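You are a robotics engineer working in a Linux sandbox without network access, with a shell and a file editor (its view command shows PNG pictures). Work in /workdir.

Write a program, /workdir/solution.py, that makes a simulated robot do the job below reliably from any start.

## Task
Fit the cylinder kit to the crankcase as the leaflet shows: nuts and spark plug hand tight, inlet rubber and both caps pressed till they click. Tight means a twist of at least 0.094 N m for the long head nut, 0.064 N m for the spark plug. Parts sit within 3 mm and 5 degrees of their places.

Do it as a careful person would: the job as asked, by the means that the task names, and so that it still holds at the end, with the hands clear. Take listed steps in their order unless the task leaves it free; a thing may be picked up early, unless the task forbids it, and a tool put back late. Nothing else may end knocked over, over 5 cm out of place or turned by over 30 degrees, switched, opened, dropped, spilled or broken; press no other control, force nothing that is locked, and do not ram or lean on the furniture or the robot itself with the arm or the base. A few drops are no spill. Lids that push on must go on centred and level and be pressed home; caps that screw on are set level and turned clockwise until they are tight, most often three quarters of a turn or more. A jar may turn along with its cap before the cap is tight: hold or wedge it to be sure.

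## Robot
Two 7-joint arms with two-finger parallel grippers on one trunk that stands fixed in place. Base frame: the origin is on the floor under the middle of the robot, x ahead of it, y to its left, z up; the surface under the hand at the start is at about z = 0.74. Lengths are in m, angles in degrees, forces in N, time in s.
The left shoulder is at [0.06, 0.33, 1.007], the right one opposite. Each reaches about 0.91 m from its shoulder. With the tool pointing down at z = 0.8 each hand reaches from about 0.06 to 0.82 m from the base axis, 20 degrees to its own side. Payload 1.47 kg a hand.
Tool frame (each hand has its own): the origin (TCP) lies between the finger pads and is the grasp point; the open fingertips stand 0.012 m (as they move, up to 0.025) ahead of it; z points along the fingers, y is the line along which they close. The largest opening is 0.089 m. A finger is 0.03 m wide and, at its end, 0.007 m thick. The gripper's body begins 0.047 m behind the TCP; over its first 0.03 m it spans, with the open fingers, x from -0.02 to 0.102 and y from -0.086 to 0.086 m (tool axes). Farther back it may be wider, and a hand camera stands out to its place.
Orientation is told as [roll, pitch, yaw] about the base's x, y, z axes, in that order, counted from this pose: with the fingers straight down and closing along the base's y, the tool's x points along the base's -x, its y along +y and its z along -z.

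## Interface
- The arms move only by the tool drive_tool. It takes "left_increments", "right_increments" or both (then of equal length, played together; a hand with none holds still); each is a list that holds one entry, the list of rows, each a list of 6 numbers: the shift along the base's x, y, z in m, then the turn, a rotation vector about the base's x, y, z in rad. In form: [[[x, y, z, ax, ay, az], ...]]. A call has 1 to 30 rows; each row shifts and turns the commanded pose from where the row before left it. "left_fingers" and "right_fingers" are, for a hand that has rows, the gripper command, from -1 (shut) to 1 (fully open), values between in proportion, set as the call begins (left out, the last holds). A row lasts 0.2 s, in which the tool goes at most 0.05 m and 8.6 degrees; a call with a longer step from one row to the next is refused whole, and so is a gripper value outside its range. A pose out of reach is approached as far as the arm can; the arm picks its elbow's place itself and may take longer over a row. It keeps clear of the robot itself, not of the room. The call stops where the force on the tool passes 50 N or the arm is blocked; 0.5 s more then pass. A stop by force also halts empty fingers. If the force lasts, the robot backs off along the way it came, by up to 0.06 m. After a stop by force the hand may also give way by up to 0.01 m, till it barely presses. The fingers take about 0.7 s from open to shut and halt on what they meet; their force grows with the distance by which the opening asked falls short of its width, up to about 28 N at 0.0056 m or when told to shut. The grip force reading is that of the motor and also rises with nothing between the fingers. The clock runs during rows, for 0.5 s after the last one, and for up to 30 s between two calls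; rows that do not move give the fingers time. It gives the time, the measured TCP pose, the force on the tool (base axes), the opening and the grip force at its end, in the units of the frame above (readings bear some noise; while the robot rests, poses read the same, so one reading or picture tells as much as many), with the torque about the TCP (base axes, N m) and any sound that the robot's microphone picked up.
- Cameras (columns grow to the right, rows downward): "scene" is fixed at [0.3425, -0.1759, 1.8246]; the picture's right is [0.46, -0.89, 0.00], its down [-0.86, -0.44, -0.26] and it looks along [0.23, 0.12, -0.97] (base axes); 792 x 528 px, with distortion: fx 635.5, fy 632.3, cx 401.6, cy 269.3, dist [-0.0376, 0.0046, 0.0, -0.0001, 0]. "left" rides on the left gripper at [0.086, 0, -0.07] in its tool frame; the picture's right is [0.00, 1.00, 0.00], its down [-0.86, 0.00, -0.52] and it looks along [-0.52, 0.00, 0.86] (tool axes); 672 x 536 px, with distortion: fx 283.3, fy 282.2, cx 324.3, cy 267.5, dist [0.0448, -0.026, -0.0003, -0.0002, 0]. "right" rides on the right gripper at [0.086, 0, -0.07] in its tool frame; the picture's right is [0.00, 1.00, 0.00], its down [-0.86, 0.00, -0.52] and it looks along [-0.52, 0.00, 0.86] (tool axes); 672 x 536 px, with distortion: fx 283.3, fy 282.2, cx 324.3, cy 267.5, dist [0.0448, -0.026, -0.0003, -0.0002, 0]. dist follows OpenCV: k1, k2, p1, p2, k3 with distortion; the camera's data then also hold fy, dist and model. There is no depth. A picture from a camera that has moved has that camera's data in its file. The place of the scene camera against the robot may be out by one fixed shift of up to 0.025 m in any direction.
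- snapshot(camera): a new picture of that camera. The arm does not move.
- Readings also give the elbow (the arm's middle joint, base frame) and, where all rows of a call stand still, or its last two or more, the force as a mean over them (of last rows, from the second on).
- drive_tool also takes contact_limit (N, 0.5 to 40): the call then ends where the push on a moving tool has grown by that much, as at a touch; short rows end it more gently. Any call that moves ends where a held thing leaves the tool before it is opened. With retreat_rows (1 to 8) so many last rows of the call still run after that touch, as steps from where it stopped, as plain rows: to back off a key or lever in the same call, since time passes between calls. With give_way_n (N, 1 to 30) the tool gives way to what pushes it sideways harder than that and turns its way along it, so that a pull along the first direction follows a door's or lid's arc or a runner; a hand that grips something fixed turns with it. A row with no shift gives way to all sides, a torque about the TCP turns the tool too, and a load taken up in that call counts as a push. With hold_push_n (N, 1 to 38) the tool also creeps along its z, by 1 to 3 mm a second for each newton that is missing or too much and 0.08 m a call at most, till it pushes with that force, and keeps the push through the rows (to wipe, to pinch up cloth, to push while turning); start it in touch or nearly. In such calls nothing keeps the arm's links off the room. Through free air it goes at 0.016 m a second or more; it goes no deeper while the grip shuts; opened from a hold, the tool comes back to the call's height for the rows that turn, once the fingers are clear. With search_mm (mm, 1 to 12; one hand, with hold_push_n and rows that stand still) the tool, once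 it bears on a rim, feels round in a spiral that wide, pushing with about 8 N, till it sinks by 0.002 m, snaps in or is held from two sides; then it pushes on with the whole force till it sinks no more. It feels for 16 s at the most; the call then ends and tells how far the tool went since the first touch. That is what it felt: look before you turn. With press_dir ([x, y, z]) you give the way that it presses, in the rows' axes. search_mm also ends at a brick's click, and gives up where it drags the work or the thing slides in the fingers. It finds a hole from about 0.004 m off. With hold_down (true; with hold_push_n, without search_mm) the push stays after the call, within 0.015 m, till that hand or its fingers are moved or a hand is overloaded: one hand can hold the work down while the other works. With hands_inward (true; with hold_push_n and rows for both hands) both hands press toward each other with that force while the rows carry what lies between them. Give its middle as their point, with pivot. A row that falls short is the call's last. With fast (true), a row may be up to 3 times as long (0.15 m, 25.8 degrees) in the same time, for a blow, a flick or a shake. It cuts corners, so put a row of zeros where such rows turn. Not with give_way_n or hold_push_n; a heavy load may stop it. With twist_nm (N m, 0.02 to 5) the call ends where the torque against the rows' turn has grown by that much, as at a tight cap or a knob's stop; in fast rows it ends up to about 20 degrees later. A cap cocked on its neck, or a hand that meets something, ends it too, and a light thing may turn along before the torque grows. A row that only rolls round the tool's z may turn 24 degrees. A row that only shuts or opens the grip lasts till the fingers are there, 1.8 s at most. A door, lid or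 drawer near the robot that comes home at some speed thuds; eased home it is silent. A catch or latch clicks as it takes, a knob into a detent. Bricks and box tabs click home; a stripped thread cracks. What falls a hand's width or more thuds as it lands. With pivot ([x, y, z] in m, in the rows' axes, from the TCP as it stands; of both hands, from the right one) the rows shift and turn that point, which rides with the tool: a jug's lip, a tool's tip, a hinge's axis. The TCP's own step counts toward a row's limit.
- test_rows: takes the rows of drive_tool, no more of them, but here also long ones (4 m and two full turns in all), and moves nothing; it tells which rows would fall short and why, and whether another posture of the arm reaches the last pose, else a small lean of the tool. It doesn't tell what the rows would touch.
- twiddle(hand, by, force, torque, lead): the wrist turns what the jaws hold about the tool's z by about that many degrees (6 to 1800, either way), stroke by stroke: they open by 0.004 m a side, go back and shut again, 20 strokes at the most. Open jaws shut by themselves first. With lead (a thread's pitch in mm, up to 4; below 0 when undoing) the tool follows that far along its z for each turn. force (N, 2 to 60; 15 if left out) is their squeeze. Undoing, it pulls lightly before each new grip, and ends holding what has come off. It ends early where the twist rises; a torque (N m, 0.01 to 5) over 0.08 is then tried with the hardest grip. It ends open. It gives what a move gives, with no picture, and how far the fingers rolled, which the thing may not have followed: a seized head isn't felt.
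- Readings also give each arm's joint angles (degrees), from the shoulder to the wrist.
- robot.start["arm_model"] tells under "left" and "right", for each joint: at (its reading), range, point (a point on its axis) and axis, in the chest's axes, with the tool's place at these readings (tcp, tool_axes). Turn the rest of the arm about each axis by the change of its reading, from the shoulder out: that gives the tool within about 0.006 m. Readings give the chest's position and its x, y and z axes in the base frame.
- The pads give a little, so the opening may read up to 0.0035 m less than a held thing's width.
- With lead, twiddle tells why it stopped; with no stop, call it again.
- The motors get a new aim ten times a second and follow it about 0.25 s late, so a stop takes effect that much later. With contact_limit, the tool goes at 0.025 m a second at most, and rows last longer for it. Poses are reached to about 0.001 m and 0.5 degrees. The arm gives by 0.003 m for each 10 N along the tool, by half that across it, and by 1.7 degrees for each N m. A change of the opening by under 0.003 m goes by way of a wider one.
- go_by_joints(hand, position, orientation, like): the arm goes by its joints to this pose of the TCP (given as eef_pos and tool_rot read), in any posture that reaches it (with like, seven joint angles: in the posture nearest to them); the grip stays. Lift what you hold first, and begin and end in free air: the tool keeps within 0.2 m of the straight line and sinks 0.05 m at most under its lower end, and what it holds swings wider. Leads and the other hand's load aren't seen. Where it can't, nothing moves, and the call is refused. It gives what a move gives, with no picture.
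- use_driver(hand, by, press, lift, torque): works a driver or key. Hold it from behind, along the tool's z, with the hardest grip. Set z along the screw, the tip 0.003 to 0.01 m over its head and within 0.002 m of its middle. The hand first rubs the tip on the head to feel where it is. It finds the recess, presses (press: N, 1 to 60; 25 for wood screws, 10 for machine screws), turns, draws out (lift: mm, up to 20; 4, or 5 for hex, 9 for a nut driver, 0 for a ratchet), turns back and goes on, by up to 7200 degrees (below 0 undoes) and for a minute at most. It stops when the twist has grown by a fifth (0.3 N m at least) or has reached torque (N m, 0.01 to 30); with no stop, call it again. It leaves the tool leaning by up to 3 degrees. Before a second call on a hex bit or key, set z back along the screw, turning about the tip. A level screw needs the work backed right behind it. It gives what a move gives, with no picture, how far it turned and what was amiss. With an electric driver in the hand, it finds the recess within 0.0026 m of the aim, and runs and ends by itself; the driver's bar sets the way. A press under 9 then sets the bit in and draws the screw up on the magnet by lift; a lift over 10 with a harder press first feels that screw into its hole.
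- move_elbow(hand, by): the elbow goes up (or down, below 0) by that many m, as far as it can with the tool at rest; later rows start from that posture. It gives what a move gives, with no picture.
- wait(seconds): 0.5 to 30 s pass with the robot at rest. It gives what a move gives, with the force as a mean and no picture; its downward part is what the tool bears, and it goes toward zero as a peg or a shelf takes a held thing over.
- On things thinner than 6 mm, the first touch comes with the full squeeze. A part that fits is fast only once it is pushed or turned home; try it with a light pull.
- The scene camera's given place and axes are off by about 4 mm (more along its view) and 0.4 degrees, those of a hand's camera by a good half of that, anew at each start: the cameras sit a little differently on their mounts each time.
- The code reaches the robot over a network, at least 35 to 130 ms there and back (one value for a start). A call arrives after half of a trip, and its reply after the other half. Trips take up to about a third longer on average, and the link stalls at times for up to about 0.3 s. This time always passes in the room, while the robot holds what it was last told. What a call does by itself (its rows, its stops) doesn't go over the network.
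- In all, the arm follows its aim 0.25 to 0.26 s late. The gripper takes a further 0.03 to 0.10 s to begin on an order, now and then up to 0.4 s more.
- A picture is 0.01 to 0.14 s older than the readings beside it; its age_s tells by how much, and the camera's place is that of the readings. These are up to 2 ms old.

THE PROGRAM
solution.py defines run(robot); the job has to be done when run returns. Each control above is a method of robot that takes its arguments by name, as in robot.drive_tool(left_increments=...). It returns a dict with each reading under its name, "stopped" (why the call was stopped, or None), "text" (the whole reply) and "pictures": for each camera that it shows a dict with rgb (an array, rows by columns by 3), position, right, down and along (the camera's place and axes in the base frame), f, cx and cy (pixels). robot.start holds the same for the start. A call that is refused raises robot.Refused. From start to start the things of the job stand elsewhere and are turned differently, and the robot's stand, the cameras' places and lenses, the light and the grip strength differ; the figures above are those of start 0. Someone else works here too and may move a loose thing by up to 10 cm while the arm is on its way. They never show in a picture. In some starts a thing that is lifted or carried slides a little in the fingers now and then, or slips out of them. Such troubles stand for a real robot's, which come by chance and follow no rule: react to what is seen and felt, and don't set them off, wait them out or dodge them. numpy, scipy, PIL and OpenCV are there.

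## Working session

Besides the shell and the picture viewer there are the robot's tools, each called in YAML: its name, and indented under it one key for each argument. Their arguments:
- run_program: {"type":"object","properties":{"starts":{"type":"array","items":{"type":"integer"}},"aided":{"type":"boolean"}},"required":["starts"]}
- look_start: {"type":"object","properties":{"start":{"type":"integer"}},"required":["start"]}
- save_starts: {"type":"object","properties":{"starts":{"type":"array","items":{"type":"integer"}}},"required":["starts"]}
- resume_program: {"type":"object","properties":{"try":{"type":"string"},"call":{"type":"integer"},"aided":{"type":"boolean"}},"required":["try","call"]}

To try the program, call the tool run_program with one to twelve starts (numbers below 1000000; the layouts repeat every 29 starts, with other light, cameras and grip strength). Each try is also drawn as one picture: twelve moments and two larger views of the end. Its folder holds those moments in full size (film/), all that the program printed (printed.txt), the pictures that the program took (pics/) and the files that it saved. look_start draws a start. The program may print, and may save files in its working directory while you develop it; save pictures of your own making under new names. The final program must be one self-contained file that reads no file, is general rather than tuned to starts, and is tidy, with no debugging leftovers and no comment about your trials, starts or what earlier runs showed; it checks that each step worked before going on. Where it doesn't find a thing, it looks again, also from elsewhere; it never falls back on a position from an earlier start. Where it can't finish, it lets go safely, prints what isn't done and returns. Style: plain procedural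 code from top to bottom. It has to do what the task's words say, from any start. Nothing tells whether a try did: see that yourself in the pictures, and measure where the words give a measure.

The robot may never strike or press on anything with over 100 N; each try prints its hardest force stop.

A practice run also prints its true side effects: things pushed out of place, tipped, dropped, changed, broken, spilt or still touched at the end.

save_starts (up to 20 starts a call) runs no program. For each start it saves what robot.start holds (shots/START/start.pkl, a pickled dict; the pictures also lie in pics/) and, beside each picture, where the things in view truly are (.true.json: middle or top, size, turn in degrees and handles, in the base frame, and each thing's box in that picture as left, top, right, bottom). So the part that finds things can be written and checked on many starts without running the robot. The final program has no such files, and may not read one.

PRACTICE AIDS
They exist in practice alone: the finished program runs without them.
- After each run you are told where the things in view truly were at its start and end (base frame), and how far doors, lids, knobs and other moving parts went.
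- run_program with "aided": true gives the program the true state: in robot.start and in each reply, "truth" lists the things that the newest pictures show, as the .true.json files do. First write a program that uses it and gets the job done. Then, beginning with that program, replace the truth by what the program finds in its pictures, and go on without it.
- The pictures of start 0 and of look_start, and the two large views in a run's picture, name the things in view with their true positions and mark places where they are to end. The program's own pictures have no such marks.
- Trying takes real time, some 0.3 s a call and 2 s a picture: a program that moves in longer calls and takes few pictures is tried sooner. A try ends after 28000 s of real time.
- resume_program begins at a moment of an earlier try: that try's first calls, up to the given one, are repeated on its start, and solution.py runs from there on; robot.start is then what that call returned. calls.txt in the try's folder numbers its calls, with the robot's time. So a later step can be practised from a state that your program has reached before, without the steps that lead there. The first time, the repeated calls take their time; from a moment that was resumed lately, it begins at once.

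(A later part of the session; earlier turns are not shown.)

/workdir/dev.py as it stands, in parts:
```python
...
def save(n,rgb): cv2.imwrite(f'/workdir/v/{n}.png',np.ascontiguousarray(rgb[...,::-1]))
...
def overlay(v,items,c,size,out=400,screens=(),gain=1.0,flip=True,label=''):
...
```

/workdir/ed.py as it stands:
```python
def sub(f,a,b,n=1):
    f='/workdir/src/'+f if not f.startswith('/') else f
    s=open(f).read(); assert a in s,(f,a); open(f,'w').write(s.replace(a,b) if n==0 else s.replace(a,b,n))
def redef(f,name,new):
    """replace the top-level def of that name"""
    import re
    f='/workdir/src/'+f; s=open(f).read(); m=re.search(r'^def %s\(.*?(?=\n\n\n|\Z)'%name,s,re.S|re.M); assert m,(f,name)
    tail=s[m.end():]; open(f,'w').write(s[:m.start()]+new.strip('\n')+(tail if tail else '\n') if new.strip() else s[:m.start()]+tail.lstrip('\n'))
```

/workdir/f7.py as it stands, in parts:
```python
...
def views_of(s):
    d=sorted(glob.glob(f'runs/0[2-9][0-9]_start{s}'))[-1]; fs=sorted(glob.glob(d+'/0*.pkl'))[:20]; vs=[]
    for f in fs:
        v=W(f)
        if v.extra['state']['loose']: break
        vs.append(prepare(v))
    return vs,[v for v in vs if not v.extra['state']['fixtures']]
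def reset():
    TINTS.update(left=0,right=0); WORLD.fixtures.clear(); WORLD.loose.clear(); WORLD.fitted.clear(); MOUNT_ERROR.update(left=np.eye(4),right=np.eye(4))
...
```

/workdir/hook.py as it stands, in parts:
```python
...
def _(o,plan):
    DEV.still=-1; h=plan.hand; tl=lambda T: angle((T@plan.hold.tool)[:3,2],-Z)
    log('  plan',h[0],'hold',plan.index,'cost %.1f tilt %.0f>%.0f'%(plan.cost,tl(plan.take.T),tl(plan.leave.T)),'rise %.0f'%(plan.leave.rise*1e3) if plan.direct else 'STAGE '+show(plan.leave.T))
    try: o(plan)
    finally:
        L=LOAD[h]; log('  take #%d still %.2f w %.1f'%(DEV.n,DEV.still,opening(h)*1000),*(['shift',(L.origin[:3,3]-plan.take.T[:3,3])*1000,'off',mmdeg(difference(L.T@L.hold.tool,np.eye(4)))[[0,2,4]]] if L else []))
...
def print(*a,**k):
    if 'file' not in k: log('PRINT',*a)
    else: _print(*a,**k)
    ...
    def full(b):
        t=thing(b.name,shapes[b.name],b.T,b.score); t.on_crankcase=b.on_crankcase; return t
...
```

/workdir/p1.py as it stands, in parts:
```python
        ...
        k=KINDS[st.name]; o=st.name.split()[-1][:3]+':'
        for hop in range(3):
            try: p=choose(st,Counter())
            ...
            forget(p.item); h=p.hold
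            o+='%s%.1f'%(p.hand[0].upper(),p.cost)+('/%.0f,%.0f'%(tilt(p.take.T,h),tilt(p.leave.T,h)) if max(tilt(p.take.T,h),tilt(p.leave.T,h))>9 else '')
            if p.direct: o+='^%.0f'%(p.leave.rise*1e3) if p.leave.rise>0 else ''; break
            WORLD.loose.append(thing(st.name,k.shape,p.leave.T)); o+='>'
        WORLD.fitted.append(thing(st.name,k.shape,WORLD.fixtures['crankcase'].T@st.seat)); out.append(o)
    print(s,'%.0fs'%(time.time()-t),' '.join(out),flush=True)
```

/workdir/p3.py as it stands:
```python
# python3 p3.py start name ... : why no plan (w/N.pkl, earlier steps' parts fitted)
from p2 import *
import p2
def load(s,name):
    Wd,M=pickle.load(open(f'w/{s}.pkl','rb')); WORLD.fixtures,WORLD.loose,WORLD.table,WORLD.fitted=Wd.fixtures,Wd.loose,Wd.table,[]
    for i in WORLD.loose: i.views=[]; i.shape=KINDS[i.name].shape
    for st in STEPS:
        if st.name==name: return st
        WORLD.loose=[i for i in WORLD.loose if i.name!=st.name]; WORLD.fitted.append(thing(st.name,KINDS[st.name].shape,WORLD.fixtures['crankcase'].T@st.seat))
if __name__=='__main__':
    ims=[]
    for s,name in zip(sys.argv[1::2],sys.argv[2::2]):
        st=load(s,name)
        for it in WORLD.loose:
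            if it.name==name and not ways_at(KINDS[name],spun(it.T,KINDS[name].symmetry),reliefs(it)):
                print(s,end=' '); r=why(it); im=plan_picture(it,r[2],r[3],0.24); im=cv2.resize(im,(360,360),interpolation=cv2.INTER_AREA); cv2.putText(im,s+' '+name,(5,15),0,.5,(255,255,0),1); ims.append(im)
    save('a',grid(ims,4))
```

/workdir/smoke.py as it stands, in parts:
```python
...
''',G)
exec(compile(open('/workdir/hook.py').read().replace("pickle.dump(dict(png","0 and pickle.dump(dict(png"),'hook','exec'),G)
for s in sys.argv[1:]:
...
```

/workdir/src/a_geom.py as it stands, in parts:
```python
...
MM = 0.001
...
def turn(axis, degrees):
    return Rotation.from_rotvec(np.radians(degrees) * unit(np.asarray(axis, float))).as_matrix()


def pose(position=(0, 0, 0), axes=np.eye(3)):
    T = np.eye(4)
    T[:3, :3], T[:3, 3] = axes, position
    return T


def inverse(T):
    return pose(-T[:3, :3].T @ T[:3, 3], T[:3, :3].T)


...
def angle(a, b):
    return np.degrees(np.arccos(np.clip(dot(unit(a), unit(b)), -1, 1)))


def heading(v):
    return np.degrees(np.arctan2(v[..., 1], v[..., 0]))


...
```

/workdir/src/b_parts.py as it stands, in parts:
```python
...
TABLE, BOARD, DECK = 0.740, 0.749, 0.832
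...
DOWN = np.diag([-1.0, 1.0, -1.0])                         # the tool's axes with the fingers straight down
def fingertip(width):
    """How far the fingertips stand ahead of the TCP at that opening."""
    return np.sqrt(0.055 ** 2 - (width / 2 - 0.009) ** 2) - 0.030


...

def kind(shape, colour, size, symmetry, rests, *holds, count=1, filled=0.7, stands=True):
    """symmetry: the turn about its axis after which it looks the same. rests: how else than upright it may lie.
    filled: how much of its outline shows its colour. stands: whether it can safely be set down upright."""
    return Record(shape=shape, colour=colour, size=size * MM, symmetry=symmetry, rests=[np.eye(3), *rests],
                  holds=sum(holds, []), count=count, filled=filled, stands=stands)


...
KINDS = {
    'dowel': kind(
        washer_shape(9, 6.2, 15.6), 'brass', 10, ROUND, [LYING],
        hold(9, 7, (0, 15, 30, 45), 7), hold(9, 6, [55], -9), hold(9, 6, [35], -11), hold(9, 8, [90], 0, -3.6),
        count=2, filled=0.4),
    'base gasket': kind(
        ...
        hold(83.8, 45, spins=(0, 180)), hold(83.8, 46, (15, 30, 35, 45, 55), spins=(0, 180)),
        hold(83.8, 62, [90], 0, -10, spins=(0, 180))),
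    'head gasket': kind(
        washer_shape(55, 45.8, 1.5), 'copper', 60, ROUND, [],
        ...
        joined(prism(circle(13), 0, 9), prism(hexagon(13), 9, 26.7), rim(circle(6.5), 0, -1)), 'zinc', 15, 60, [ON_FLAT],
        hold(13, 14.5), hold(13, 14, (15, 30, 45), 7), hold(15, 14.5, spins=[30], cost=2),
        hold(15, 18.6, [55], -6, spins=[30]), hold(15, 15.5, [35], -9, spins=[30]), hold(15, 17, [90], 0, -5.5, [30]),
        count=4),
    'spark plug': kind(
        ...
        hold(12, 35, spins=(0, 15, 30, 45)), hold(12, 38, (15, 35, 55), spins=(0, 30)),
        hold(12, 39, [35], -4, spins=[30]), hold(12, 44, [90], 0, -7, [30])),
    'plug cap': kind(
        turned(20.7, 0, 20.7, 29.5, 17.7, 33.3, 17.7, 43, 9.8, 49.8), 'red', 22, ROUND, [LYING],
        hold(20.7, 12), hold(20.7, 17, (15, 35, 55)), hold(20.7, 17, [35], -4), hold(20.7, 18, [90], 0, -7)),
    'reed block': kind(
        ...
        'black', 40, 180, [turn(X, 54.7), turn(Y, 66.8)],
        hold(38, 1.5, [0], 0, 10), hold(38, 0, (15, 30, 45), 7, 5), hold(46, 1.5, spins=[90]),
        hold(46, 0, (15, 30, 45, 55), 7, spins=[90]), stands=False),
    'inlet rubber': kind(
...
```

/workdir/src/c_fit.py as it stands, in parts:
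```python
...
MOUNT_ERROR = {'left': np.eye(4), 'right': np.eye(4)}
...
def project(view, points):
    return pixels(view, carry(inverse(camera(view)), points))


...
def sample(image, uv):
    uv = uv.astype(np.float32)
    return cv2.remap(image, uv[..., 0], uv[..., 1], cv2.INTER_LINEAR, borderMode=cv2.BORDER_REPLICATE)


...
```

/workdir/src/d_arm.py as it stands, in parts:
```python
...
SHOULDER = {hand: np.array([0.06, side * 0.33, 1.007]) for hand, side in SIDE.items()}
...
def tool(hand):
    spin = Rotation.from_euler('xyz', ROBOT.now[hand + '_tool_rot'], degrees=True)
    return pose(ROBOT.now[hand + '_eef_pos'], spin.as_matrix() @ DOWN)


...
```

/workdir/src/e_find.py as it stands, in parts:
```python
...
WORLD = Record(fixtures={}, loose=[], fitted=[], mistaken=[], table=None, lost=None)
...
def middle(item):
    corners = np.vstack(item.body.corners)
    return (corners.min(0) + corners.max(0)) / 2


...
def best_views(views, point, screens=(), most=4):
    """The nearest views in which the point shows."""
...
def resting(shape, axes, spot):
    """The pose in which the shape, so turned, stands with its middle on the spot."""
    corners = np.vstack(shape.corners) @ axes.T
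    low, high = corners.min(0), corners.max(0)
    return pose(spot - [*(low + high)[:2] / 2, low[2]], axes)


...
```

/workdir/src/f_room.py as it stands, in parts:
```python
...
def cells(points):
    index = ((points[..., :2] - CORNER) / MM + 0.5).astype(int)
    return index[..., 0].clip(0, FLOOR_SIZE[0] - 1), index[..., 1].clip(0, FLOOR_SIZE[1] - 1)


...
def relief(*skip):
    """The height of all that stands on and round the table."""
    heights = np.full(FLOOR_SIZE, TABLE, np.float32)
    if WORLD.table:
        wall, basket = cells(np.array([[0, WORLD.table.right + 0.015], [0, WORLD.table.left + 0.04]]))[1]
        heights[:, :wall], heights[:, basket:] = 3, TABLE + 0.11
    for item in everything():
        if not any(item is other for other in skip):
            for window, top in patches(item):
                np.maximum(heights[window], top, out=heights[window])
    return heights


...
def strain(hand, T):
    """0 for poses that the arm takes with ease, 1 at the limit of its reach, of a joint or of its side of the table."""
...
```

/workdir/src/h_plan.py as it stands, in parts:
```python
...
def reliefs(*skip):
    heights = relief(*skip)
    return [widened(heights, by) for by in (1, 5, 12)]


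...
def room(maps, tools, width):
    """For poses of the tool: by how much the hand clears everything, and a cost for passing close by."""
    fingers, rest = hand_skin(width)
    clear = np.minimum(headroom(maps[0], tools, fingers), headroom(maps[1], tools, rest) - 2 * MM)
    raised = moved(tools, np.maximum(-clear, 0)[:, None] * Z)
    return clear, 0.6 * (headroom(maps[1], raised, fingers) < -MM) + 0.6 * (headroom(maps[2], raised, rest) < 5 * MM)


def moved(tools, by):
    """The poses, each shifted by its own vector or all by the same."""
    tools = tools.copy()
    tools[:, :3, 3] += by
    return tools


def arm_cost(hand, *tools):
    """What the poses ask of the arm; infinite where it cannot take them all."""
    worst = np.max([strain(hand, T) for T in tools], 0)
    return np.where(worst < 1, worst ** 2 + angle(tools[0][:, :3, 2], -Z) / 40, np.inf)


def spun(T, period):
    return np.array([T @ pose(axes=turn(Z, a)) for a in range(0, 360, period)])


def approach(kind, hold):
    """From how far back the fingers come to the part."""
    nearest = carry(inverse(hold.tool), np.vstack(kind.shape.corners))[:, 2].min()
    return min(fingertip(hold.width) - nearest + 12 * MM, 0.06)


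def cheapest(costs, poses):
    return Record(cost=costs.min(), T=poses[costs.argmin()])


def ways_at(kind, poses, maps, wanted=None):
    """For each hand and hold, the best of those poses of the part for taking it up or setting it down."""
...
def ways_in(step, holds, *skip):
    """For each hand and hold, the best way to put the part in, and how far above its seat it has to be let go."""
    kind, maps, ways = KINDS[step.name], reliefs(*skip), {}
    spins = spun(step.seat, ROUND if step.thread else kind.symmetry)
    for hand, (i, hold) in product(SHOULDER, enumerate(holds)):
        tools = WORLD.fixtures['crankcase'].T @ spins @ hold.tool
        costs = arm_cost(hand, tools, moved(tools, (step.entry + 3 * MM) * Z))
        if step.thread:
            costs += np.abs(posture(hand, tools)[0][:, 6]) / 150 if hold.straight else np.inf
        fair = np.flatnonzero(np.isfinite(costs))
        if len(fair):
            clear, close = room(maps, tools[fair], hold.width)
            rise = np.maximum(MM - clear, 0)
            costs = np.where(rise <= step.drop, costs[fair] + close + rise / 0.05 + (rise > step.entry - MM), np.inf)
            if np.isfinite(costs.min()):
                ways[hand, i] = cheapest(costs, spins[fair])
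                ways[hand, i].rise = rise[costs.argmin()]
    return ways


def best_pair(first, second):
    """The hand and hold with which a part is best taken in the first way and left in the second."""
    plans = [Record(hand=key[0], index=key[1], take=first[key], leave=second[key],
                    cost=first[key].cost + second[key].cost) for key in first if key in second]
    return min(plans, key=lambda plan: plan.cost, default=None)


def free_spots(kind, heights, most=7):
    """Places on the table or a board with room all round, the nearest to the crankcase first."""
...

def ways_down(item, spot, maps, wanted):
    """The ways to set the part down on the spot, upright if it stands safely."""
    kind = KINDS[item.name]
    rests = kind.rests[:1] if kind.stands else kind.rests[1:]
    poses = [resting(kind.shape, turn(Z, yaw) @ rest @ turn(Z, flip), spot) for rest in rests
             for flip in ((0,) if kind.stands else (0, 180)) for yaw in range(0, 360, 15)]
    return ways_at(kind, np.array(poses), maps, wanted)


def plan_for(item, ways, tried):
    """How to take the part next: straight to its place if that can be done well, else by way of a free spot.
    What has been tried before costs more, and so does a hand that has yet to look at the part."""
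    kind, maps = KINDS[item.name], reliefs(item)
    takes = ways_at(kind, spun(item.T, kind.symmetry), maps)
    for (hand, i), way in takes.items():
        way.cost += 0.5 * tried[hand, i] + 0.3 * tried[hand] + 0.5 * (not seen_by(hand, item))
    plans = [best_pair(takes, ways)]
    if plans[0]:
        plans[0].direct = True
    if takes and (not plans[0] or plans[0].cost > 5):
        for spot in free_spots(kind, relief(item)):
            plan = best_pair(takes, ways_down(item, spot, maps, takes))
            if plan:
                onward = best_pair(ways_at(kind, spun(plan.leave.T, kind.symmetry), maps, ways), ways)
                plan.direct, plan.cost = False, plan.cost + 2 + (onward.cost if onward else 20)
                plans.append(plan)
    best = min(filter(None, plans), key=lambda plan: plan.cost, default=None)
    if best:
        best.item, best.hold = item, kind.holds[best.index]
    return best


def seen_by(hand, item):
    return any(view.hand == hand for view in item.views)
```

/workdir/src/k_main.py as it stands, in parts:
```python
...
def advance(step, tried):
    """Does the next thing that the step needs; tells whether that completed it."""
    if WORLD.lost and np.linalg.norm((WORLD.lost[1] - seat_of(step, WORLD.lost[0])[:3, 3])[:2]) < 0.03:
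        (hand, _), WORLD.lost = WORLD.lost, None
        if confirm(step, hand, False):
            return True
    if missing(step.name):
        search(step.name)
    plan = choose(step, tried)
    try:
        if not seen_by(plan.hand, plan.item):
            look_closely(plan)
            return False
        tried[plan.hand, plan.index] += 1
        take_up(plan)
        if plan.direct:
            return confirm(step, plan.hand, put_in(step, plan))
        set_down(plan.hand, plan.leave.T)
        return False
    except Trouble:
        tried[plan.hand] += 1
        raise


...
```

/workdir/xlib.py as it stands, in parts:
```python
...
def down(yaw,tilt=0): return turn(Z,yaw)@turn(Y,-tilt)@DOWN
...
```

View /workdir/v/a.png

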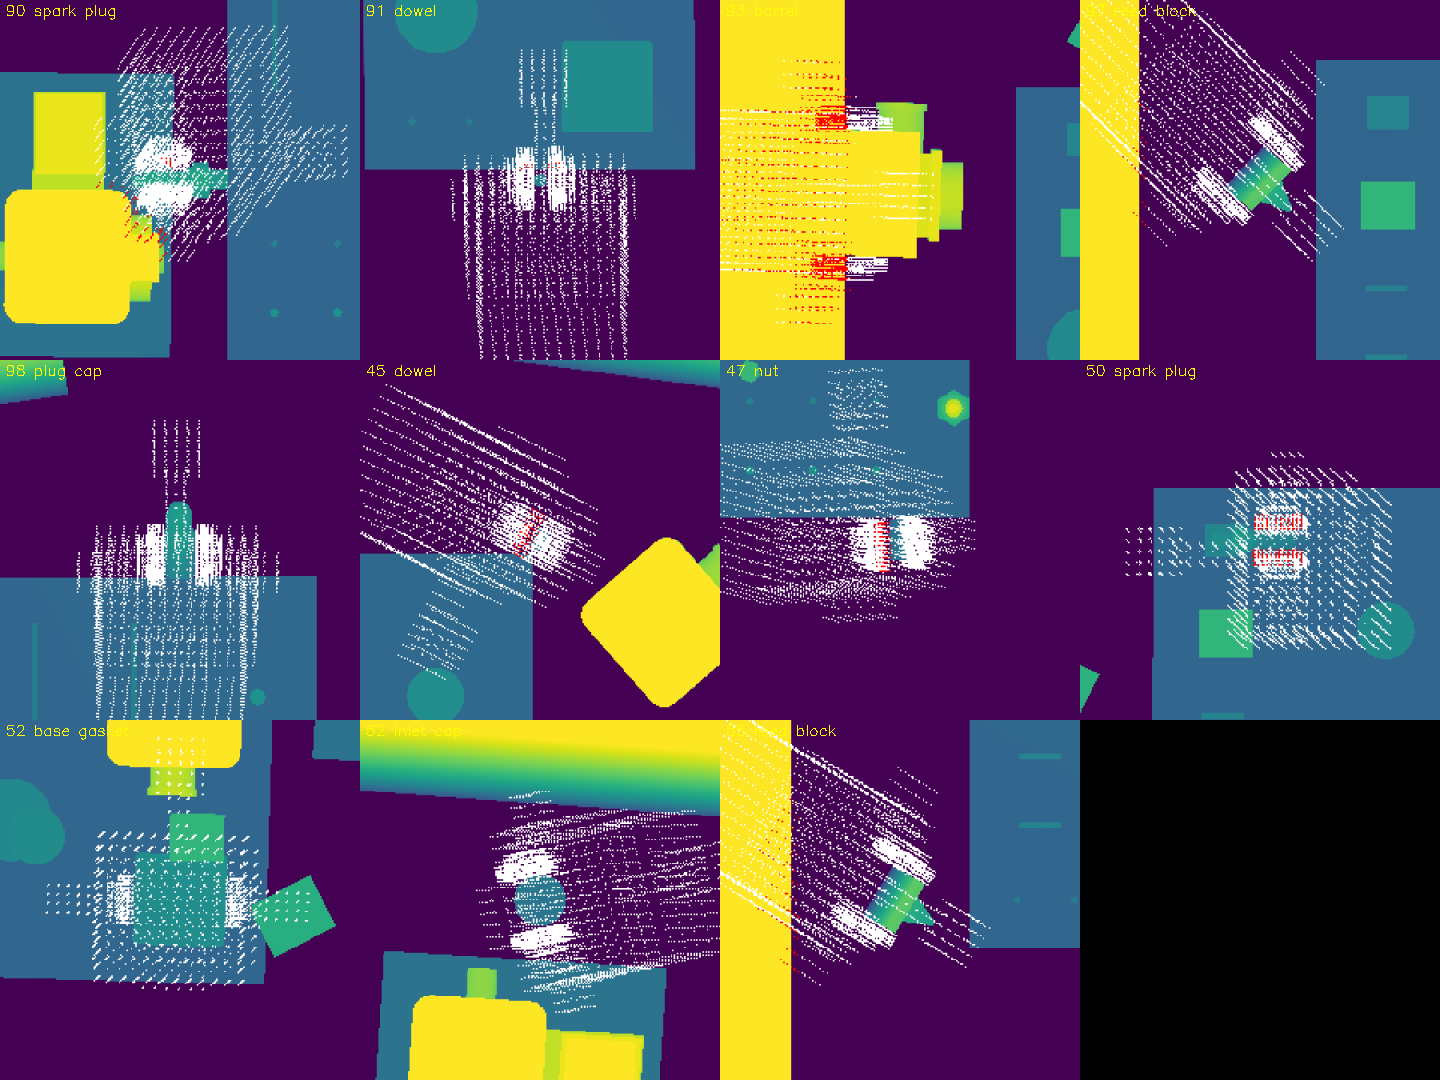

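```bash
cd /workdir && export OMP_NUM_THREADS=1 OPENBLAS_NUM_THREADS=1 && cat > p4.py <<'EOF'
from p3 import *
name=sys.argv[1]
for s in sys.argv[2:]:
    st=load(s,name); k=KINDS[name]; w=ways_in(st,k.holds); it=[i for i in WORLD.loose if i.name==name][0]
    t=ways_at(k,spun(it.T,k.symmetry),reliefs(it)); c=WORLD.fixtures['crankcase'].T
    print(s,'crank',c[:2,3].round(2),'%.0f'%heading(c[:3,0]),'item',it.T[:2,3].round(2),'y%.0f t%.0f'%(heading(it.T[:3,0]),angle(it.T[:3,2],Z)),'| in',*['%s%d:%.1f'%(h[0],i,v.cost) for (h,i),v in w.items()],'| take',*['%s%d'%(h[0],i) for h,i in t])
EOF
python3 p4.py "reed block" 87 88 89 90 91 92 93 94 95 96 97 98 41 45 47 50 52 55; python3 - <<'EOF'
from dev import *
for i,h in enumerate(KINDS['reed block'].holds): print(i,h.width,(h.tool[:3,3]*1000).round(1),'z',h.tool[:3,2].round(2),'x',h.tool[:3,0].round(2))
EOF
```

```text
87 crank [0.52 0.05] -175 item [0.44 0.43] y-1 t1 | in l2:0.4 l4:0.9 l5:1.5 r2:0.4 r4:0.9 r5:1.5 | take l8 l9 l10 l11 l12 l13 l14
88 crank [0.57 0.04] -83 item [0.47 0.32] y36 t0 | in l2:1.0 r2:0.4 r4:0.9 r5:1.5 | take l0 l1 l2 l3 l4 l5 l6 l7 l8 l9 l10 l11 l12 l13 l14
89 crank [0.48 0.15] -102 item [0.72 0.48] y139 t1 | in l2:0.4 l4:0.9 l5:1.6 r2:0.5 r4:0.9 r5:1.5 | take l0 l1 l2 l3 l5 l8 l9 l10 l11 l12 l13 l14 l16
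90 crank [ 0.53 -0.02] -1 item [0.65 0.42] y126 t1 | in r2:1.2 | take l0 l1 l2 l3 l4 l5 l11 l12 l13 l14
91 crank [0.54 0.09] -129 item [0.53 0.48] y5 t1 | in l2:0.4 l4:0.9 l5:1.5 r4:1.7 r5:2.3 | take l8 l9 l10 l11 l12 l13 l14 l16
92 crank [0.63 0.12] -86 item [0.72 0.38] y-16 t55 | in l2:0.6 r2:0.4 r4:0.9 r5:1.5 | take l11 l12 l13 l14 l15 l16
93 crank [0.41 0.11] -85 item [0.63 0.36] y60 t1 | in l2:0.4 l4:0.9 l5:2.3 r2:0.4 r4:0.9 r5:1.5 | take l0 l1 l2 l3 l4 l5 l8 l9 l10 l11 l12 l13 l14
94 crank [0.64 0.12] -78 item [0.43 0.44] y59 t1 | in r2:0.6 r4:0.9 r5:1.5 | take l0 l1 l2 l3 l4 l5 l6 l7 l8 l9 l10 l11 l12 l13 l14 l15
95 crank [0.53 0.  ] 174 item [0.29 0.27] y110 t0 | in l2:0.5 l4:1.0 l5:1.6 r2:0.4 r4:0.9 r5:1.5 | take l0 l1 l2 l3 l4 l5 l6 l7 l8 l9 l11 l13
96 crank [0.49 0.13] 37 item [0.4  0.57] y78 t1 | in l2:0.4 l4:0.9 l5:1.9 | take l0 l1 l2 l3 l4 l5 l6 l7
97 crank [0.4  0.12] 2 item [0.56 0.51] y46 t67 | in l2:0.4 l4:0.9 r2:0.5 | take
98 crank [0.56 0.04] -90 item [0.53 0.19] y81 t1 | in l2:0.4 r2:0.4 r4:0.9 r5:1.5 | take l0 l1 l2 l3 l4 l5 l7 l8 l9 l10 l11 r1 r3 r8 r9 r10 r11 r12 r13 r14 r16
41 crank [0.56 0.01] -167 item [0.43 0.34] y0 t1 | in l2:0.4 l4:0.9 l5:1.5 r2:0.8 r4:1.3 r5:1.9 | take l0 l1 l2 l4 l6 l8 l9 l10 l11 l12 l13 l14
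45 crank [0.4  0.05] -85 item [0.33 0.23] y138 t0 | in l2:0.4 l4:1.0 l5:2.4 r2:0.4 r4:0.9 r5:1.5 | take l0 l1 l2 l3 l8 l9 l10 l11 l12 l13 l14 r0 r1 r2 r3 r8 r9 r10 r11 r12
47 crank [ 0.46 -0.02] -86 item [0.35 0.13] y119 t0 | in l2:0.6 r2:0.4 r4:0.9 r5:1.5 | take l0 l1 l2 l3 l4 l5 l8 l9 l10 l11 l12 l13 l14 r0 r1 r2 r3 r4 r5 r8 r9 r10 r11 r12 r13 r14
50 crank [0.54 0.08] 39 item [0.61 0.52] y154 t1 | in l2:0.4 l4:0.9 l5:1.6 | take l4 l5 l8 l9 l10 l11 l12 l13 l14 l16
52 crank [0.66 0.2 ] -94 item [0.49 0.28] y117 t1 | in l2:0.4 l4:1.0 l5:1.6 r2:1.2 r4:0.9 r5:1.5 | take l0 l1 l2 l3 l4 l5 l6 l7 l8 l9 l10 l11 l12 l13 l14
55 crank [ 0.34 -0.01] 74 item [0.34 0.42] y60 t67 | in l2:0.4 l4:0.9 l5:1.5 r2:0.5 r4:1.3 | take
0 0.038 [-10.    0.   25.6] z [ 0.  0. -1.] x [-1.  0.  0.]
1 0.038 [10.   0.  25.6] z [ 0.  0. -1.] x [-1.  0.  0.]
2 0.038 [-4.5  0.  25.1] z [ 0.26  0.   -0.97] x [-0.97  0.   -0.26]
3 0.038 [ 4.5  0.  25.1] z [-0.26  0.   -0.97] x [-0.97  0.    0.26]
4 0.038 [-11.    0.   24.4] z [ 0.5   0.   -0.87] x [-0.87  0.   -0.5 ]
5 0.038 [11.   0.  24.4] z [-0.5   0.   -0.87] x [-0.87  0.    0.5 ]
6 0.038 [-17.1   0.   22. ] z [ 0.71  0.   -0.71] x [-0.71  0.   -0.71]
7 0.038 [17.1  0.  22. ] z [-0.71  0.   -0.71] x [-0.71  0.    0.71]
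8 0.046 [ 0.   0.  24.7] z [ 0.  0. -1.] x [-0. -1.  0.]
9 0.046 [ 0.   0.8 24.2] z [ 0.    0.26 -0.97] x [-0.   -0.97 -0.26]
10 0.046 [-0.  -0.8 24.2] z [-0.   -0.26 -0.97] x [-0.   -0.97  0.26]
11 0.046 [-0.  -5.5 23.6] z [ 0.    0.5  -0.87] x [-0.   -0.87 -0.5 ]
12 0.046 [ 0.   5.5 23.6] z [-0.   -0.5  -0.87] x [-0.   -0.87  0.5 ]
13 0.046 [ -0.  -11.4  21.3] z [ 0.    0.71 -0.71] x [-0.   -0.71 -0.71]
14 0.046 [ 0.  11.4 21.3] z [-0.   -0.71 -0.71] x [-0.   -0.71  0.71]
15 0.046 [ -0. -15.  19.] z [ 0.    0.82 -0.57] x [-0.   -0.57 -0.82]
16 0.046 [ 0. 15. 19.] z [-0.   -0.82 -0.57] x [-0.   -0.57  0.82]
```

```bash
cd /workdir && export OMP_NUM_THREADS=1 OPENBLAS_NUM_THREADS=1 && python3 - <<'EOF'
from f7 import *
ims=[]
for s in (93,97,90,95):
    reset(); vs,ov=views_of(s); Wd,M=pickle.load(open(f'w/{s}.pkl','rb')); MOUNT_ERROR.update(M); t=Wd.table
    for k in (0,4):
        v=ov[k]; xs=t.front+np.arange(0.5,-0.02,-0.0016); ys=t.left+np.arange(0.2,-0.08,-0.0016)
        G=np.stack(np.meshgrid(xs,ys,indexing='ij'),-1); im=np.uint8(sample(v.rgb,project(v,np.dstack([G,np.full(G.shape[:2],0.825)])))).copy()
        for y in (0.04,0.05,0.06): im[::6,int((0.2-y)/0.0016)]=(255,0,0)
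        for x in (0.1,0.2,0.3): im[int((0.5-x)/0.0016),::6]=(0,0,255)
        ims.append(im)
    if s==93:
        b=[i for i in Wd.loose if i.name=='barrel'][0]; top=[overlay(v,[(b.shape,b.T)],middle(b),0.22,350) for v in best_views(vs,middle(b))]
a=np.hstack(ims); top=np.hstack(top); w=min(a.shape[1],top.shape[1]); save('a',np.vstack([a[:,:w],top[:,:w]]))
EOF
```

```text
(no output)
```

View /workdir/v/a.png

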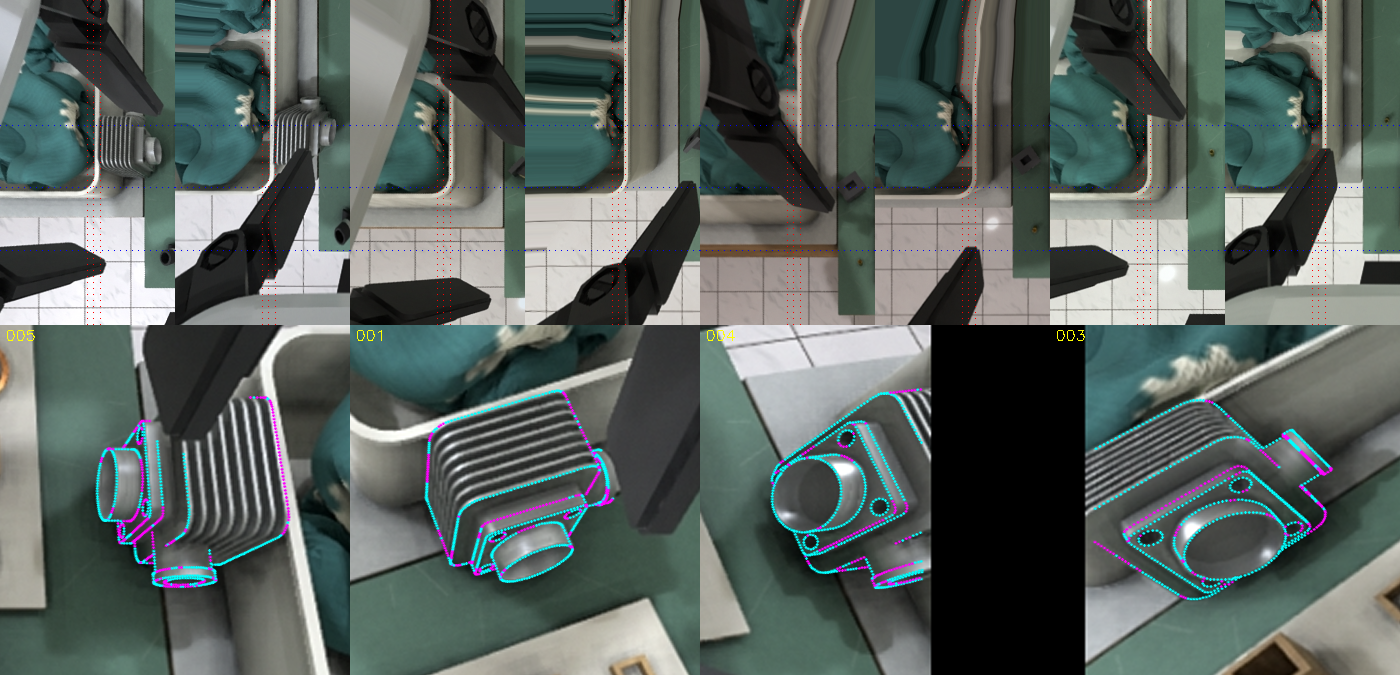

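```bash
cd /workdir && export OMP_NUM_THREADS=1 OPENBLAS_NUM_THREADS=1 && cp -r src src_bak1 && python3 - <<'EOF'
from ed import *
sub('f_room.py','''        wall, basket = cells(np.array([[0, WORLD.table.right + 0.015], [0, WORLD.table.left + 0.04]]))[1]
        heights[:, :wall], heights[:, basket:] = 3, TABLE + 0.11
''','''        table = WORLD.table
        (_, near, _), (wall, basket, laundry) = cells(np.array(
            [[0, table.right + 0.015], [table.front + 0.17, table.left + 0.042], [0, table.left + 0.075]]))
        heights[:, :wall], heights[near:, basket:], heights[near:, laundry:] = 3, TABLE + 0.088, TABLE + 0.11
''')
sub('b_parts.py',"hold(9, 7, (0, 15, 30, 45), 7), hold(9, 6, [55], -9), hold(9, 6, [35], -11), hold(9, 8, [90], 0, -3.6),\n        count=2","hold(9, 7, (0, 15, 30, 45), 7), count=2")
sub('b_parts.py',",\n        hold(83.8, 62, [90], 0, -10, spins=(0, 180)))",")")
sub('b_parts.py',"""hold(15, 14.5, spins=[30], cost=2),
        hold(15, 18.6, [55], -6, spins=[30]), hold(15, 15.5, [35], -9, spins=[30]), hold(15, 17, [90], 0, -5.5, [30]),
        count=4)""","hold(15, 14.5, spins=[30], cost=2), count=4)")
sub('b_parts.py',""",
        hold(12, 39, [35], -4, spins=[30]), hold(12, 44, [90], 0, -7, [30]))""",")")
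sub('b_parts.py',", hold(20.7, 17, [35], -4), hold(20.7, 18, [90], 0, -7))",")")
sub('b_parts.py',"""hold(46, 1.5, spins=[90]),
        hold(46, 0, (15, 30, 45, 55), 7, spins=[90]), stands=False)""","hold(46, 1.5, spins=[90], cost=1))")
sub('b_parts.py',"count=1, filled=0.7, stands=True):","count=1, filled=0.7):")
sub('b_parts.py'," stands: whether it can safely be set down upright.","")
sub('b_parts.py',", filled=filled, stands=stands)",", filled=filled)")
redef('h_plan.py','ways_at','''
def ways_at(kind, holds, poses, maps):
    """For each of the holds (by hand and name), the best of those poses of the part for taking it up or setting it down."""
    ways = {}
    for key, hold in holds.items():
        tools = poses @ hold.tool
        tools, level = tools[np.abs(tools[:, 2, 1]) < 0.45], poses[np.abs(tools[:, 2, 1]) < 0.45]
        before = [moved(tools, -share * approach(kind, hold) * tools[:, :3, 2]) for share in (0.5, 1)]
        costs = arm_cost(key[0], tools, before[1], moved(tools, 0.025 * Z)) + hold.cost + 8 * tools[:, 2, 1] ** 2
        fair = np.flatnonzero(np.isfinite(costs))
        if len(fair):
            (clear, close), *others = (room(maps, T[fair], hold.width) for T in (tools, *before))
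            clear = np.min([clear] + [c for c, _ in others], 0)
            costs = np.where(clear > 0.1 * MM, costs[fair] + close + np.maximum(2 - clear / MM, 0), np.inf)
            if np.isfinite(costs.min()):
                ways[key] = cheapest(costs, level[fair], hold)
    return ways


def pinches(points, tips):
    """For fingers that close along y with their tips at those places (x, z): the width of the points between them,
    its middle, and a cost that is infinite unless they are held at two faces opposite each other."""
    y, xz = points[:, 1], points[None, :, ::2]
    between = (np.abs(xz[..., 0] - tips[:, :1]) < 16.5 * MM) & (xz[..., 1] < tips[:, 1:])
    low, high = np.where(between, y, 1).min(1), np.where(between, y, -1).max(1)
    faces = [(between & (np.abs(y - side[:, None]) < 0.6 * MM))[..., None] for side in (low, high)]
    start = np.max([np.where(face, xz, 1).min(1) for face in faces], 0)
    end = np.min([np.where(face, xz, -1).max(1) for face in faces], 0)
    touch = (start + end) / 2
    inside = np.minimum(tips[:, 1] - touch[:, 1], 15.5 * MM - np.abs(touch[:, 0] - tips[:, 0]))
    fair = ((end - start).min(1) > -MM) & (inside > 1.5 * MM) & (high - low > 5 * MM) & (high - low < 0.0845)
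    fair &= (tips[:, 1] - points[:, 2].min() < 0.055) & (tips[:, 1] - touch[:, 1] < 0.035)
    costs = np.maximum(5 - inside / MM, 0) / 3 + np.maximum(8 - np.linalg.norm(end - start, axis=1) / MM, 0) / 4
    return high - low, np.c_[touch[:, 0], (low + high) / 2, touch[:, 1]], np.where(fair, costs, np.inf)


def found_holds(item, maps):
    """Holds for a part however it lies, worked out from its shape: one for each turn and lean of the tool."""
    centre, holds = middle(item), {}
    points = item.body.edges[::len(item.body.edges) // 1200 + 1, :3] - centre
    level = heading(item.T[:3, np.abs(item.T[2, :3]).argmin()])
    heights = points[:, 2].min() + MM * np.array([1, 2, 3.5, 6, 10.5, 16, 25, 40, 63])
    for yaw, pitch in product(range(0, 360, 15), (-55, -45, -35, -18, 0, 18, 35, 45, 55)):
        ahead, axes = turn(Z, level + yaw)[:, 0], turn(Z, level + yaw) @ turn(Y, pitch) @ DOWN
        hands = [hand for hand in SHOULDER if strain(hand, pose(centre - 0.01 * axes[:, 2], axes)) < 1.3]
        if not hands:
            continue
        tips = np.array([share * (np.ptp(points @ ahead) / 2 + 0.012) * ahead + (height + 15.7 * MM * abs(axes[2, 0])) * Z
                         for share in np.linspace(-1, 1, 11) for height in heights[heights < points[:, 2].max()]]) @ axes
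        widths, touches, costs = pinches(points @ axes, tips[:, ::2])
        costs += np.abs(touches @ axes.T @ ahead) / 0.01
        best = Record(cost=5, hold=None)
        for i in np.argsort(costs):
            if costs[i] < best.cost:
                width = round(widths[i], 3)
                T = pose(centre + axes @ [tips[i, 0], touches[i, 1], tips[i, 2] - fingertip(width)], axes)
                clear = room(maps, T[None], width)[0][0]
                cost = costs[i] + max(2 - clear / MM, 0)
                if clear > 0.1 * MM and cost < best.cost:
                    best = Record(cost=cost, hold=Record(tool=inverse(item.T) @ T, width=width, cost=1 + costs[i] / 2))
        holds.update({(hand, (yaw, pitch)): best.hold for hand in hands if best.hold})
    return holds
''')
redef('h_plan.py','cheapest','''
def cheapest(costs, poses, hold):
    return Record(cost=costs.min(), T=poses[costs.argmin()], hold=hold)


def for_both_hands(holds):
    return {(hand, i): hold for hand in SHOULDER for i, hold in enumerate(holds)}
''')
sub('h_plan.py',"""    for hand, (i, hold) in product(SHOULDER, enumerate(holds)):
        tools = WORLD""","""    for (hand, i), hold in for_both_hands(holds).items():
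        tools = WORLD""")
sub('h_plan.py',"cheapest(costs, spins[fair])","cheapest(costs, spins[fair], hold)")
redef('h_plan.py','best_pair','''
def best_pair(first, second):
    """The hand and hold with which a part is best taken in the first way and left in the second."""
    plans = [Record(key=key, hand=key[0], hold=first[key].hold, take=first[key], leave=second[key], direct=True,
                    cost=first[key].cost + second[key].cost) for key in first if key in second]
    return min(plans, key=lambda plan: plan.cost, default=None)
''')
redef('h_plan.py','ways_down','''
def by_free_spot(item, takes, ways, maps):
    """Plans that set the part down on a free spot: upright if that can be done, else as it lies."""
    kind, plans = KINDS[item.name], []
    lean = lambda key: angle(takes[key].hold.tool[:3, 2], -Z)
    for rest, extra, rank in ((np.eye(3), 2, lambda key: takes[key].cost + lean(key) / 40 + 9 * (lean(key) > 60)),
                              (item.T[:3, :3], 25, lambda key: takes[key].cost)):
        holds = {key: takes[key].hold for key in sorted(takes, key=rank)[:16]}
        for spot in [] if plans else free_spots(kind, relief(item)):
            poses = np.array([resting(kind.shape, turn(Z, yaw) @ rest, spot) for yaw in range(0, 360, 15)])
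            for share in (poses[k::2] if kind.symmetry <= 90 else poses[np.arange(24) % 12 // 4 == k] for k in range(3)):
                plan = best_pair(takes, ways_at(kind, holds, share, maps)) if len(share) else None
                if plan:
                    again = {key: way.hold for key, way in ways.items()}
                    onward = best_pair(ways_at(kind, again, spun(plan.leave.T, kind.symmetry), maps), ways)
                    plan.direct, plan.cost = False, plan.cost + extra + (onward.cost if onward else 15)
                    plans.append(plan)
    return plans
''')
sub('h_plan.py',"""            for share in (poses[k::2] if kind.symmetry <= 90 else poses[np.arange(24) % 12 // 4 == k] for k in range(3)):
                plan = best_pair(takes, ways_at(kind, holds, share, maps)) if len(share) else None
""","""            for some in np.split(poses, 4 if kind.symmetry > 90 else 1):
                plan = best_pair(takes, ways_at(kind, holds, some, maps))
""")
redef('h_plan.py','plan_for','''
def plan_for(item, ways, tried):
    """How to take the part next: straight to its place if that can be done well, else by way of a free spot.
    What has been tried before costs more, and so does a hand that has yet to look at the part."""
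    kind, maps = KINDS[item.name], reliefs(item)

    def takes_by(holds, poses):
        takes = ways_at(kind, holds, poses, maps)
        for key, way in takes.items():
            way.cost += 0.7 * tried[key] + 0.3 * tried[key[0]] + 0.5 * (not seen_by(key[0], item))
        return takes

    takes = takes_by(for_both_hands(kind.holds), spun(item.T, kind.symmetry))
    plans = list(filter(None, [best_pair(takes, ways)]))
    if not plans or plans[0].cost > 5:
        if min([way.cost for way in takes.values()], default=9) > 2.5 or angle(item.T[:3, 2], Z) > 20:
            takes.update(takes_by(found_holds(item, maps), item.T[None]))
        plans += by_free_spot(item, takes, ways, maps)
    for plan in plans:
        plan.item = item
    return min(plans, key=lambda plan: plan.cost, default=None)
''')
sub('k_main.py',"tried[plan.hand, plan.index] += 1","tried[plan.key] += 1")
sub('/workdir/hook.py',"plan.index","plan.key[1]")
sub('/workdir/p1.py',"for hop in range(3)","for hop in range(4)")
sub('/workdir/p1.py',"out.append(o)","out+=[o] if '>' in o or 'FAIL' in o or '-' in o or p.cost>4 else []")
sub('/workdir/p1.py',"o+='%s%.1f'%(p.hand[0].upper(),p.cost)","o+='%s%.1f'%(p.hand[0].upper(),p.cost)+('*' if type(p.key[1]) is tuple else '')")
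EOF
python3 p1.py 87 88 89 90 91 92 41 45 47 > o1.txt 2>&1 & python3 p1.py 93 94 95 96 97 98 50 52 55 > o2.txt 2>&1; wait; cat o1.txt o2.txt
```

```text
87 6s 
88 10s nut:R3.3/15,15>L0.5 plu:R3.4/15,15>R0.5
89 22s dow:L6.7/26,30^37 cap:R31.2*/18,18>L3.1/34,55
90 19s nut:L3.3/15,15>L0.5 plu:R45.6*/18,18>L5.2/29,55>R0.5 blo:L4.1>R2.1/15,15^3
91 22s dow:L7.7*>L2.2^24 nut:R3.5/17,15>L0.5 plu:R3.7/15,15>L0.5
92 31s nut:R2.6>L0.5 nut:L5.6*/18,20>L0.5 plu:R2.6>L0.5 blo:L6.7*/18,37>R1.3/15,15^3
41 24s nut:R12.0*/18,60>L0.5 nut:R13.3*/55,38>R0.5 plu:R3.3/15,15>L0.5
45 18s dow:FAIL nut:L11.5*/55,35>R0.5
47 26s nut:R43.4*>L42.9*>L42.9*>L42.9*>
93 12s bar:L30.5*>L3.3/44,45
94 17s nut:R2.5>L0.5 blo:L3.5>R1.5/15,15^3 rub:L4.6/11,35>R1.5/15,15
95 6s 
96 7s 
97 9s blo:L7.2*/0,67>L1.3/15,15^3
98 10s cap:R29.5*>R2.4/22,55
50 21s nut:L3.3/16,15>R0.5 plu:L45.8*/18,18>R44.1*>R8.6*/45,50>R0.5
52 18s gas:L36.7*>L5.8^29 nut:R3.3/15,15>L0.5 nut:L3.9/15,15>L0.5 plu:R2.5>L0.5 cap:FAIL
55 10s dow:L4.5/30,30^39 blo:L9.1*/18,50>L1.3/15,15^3
```

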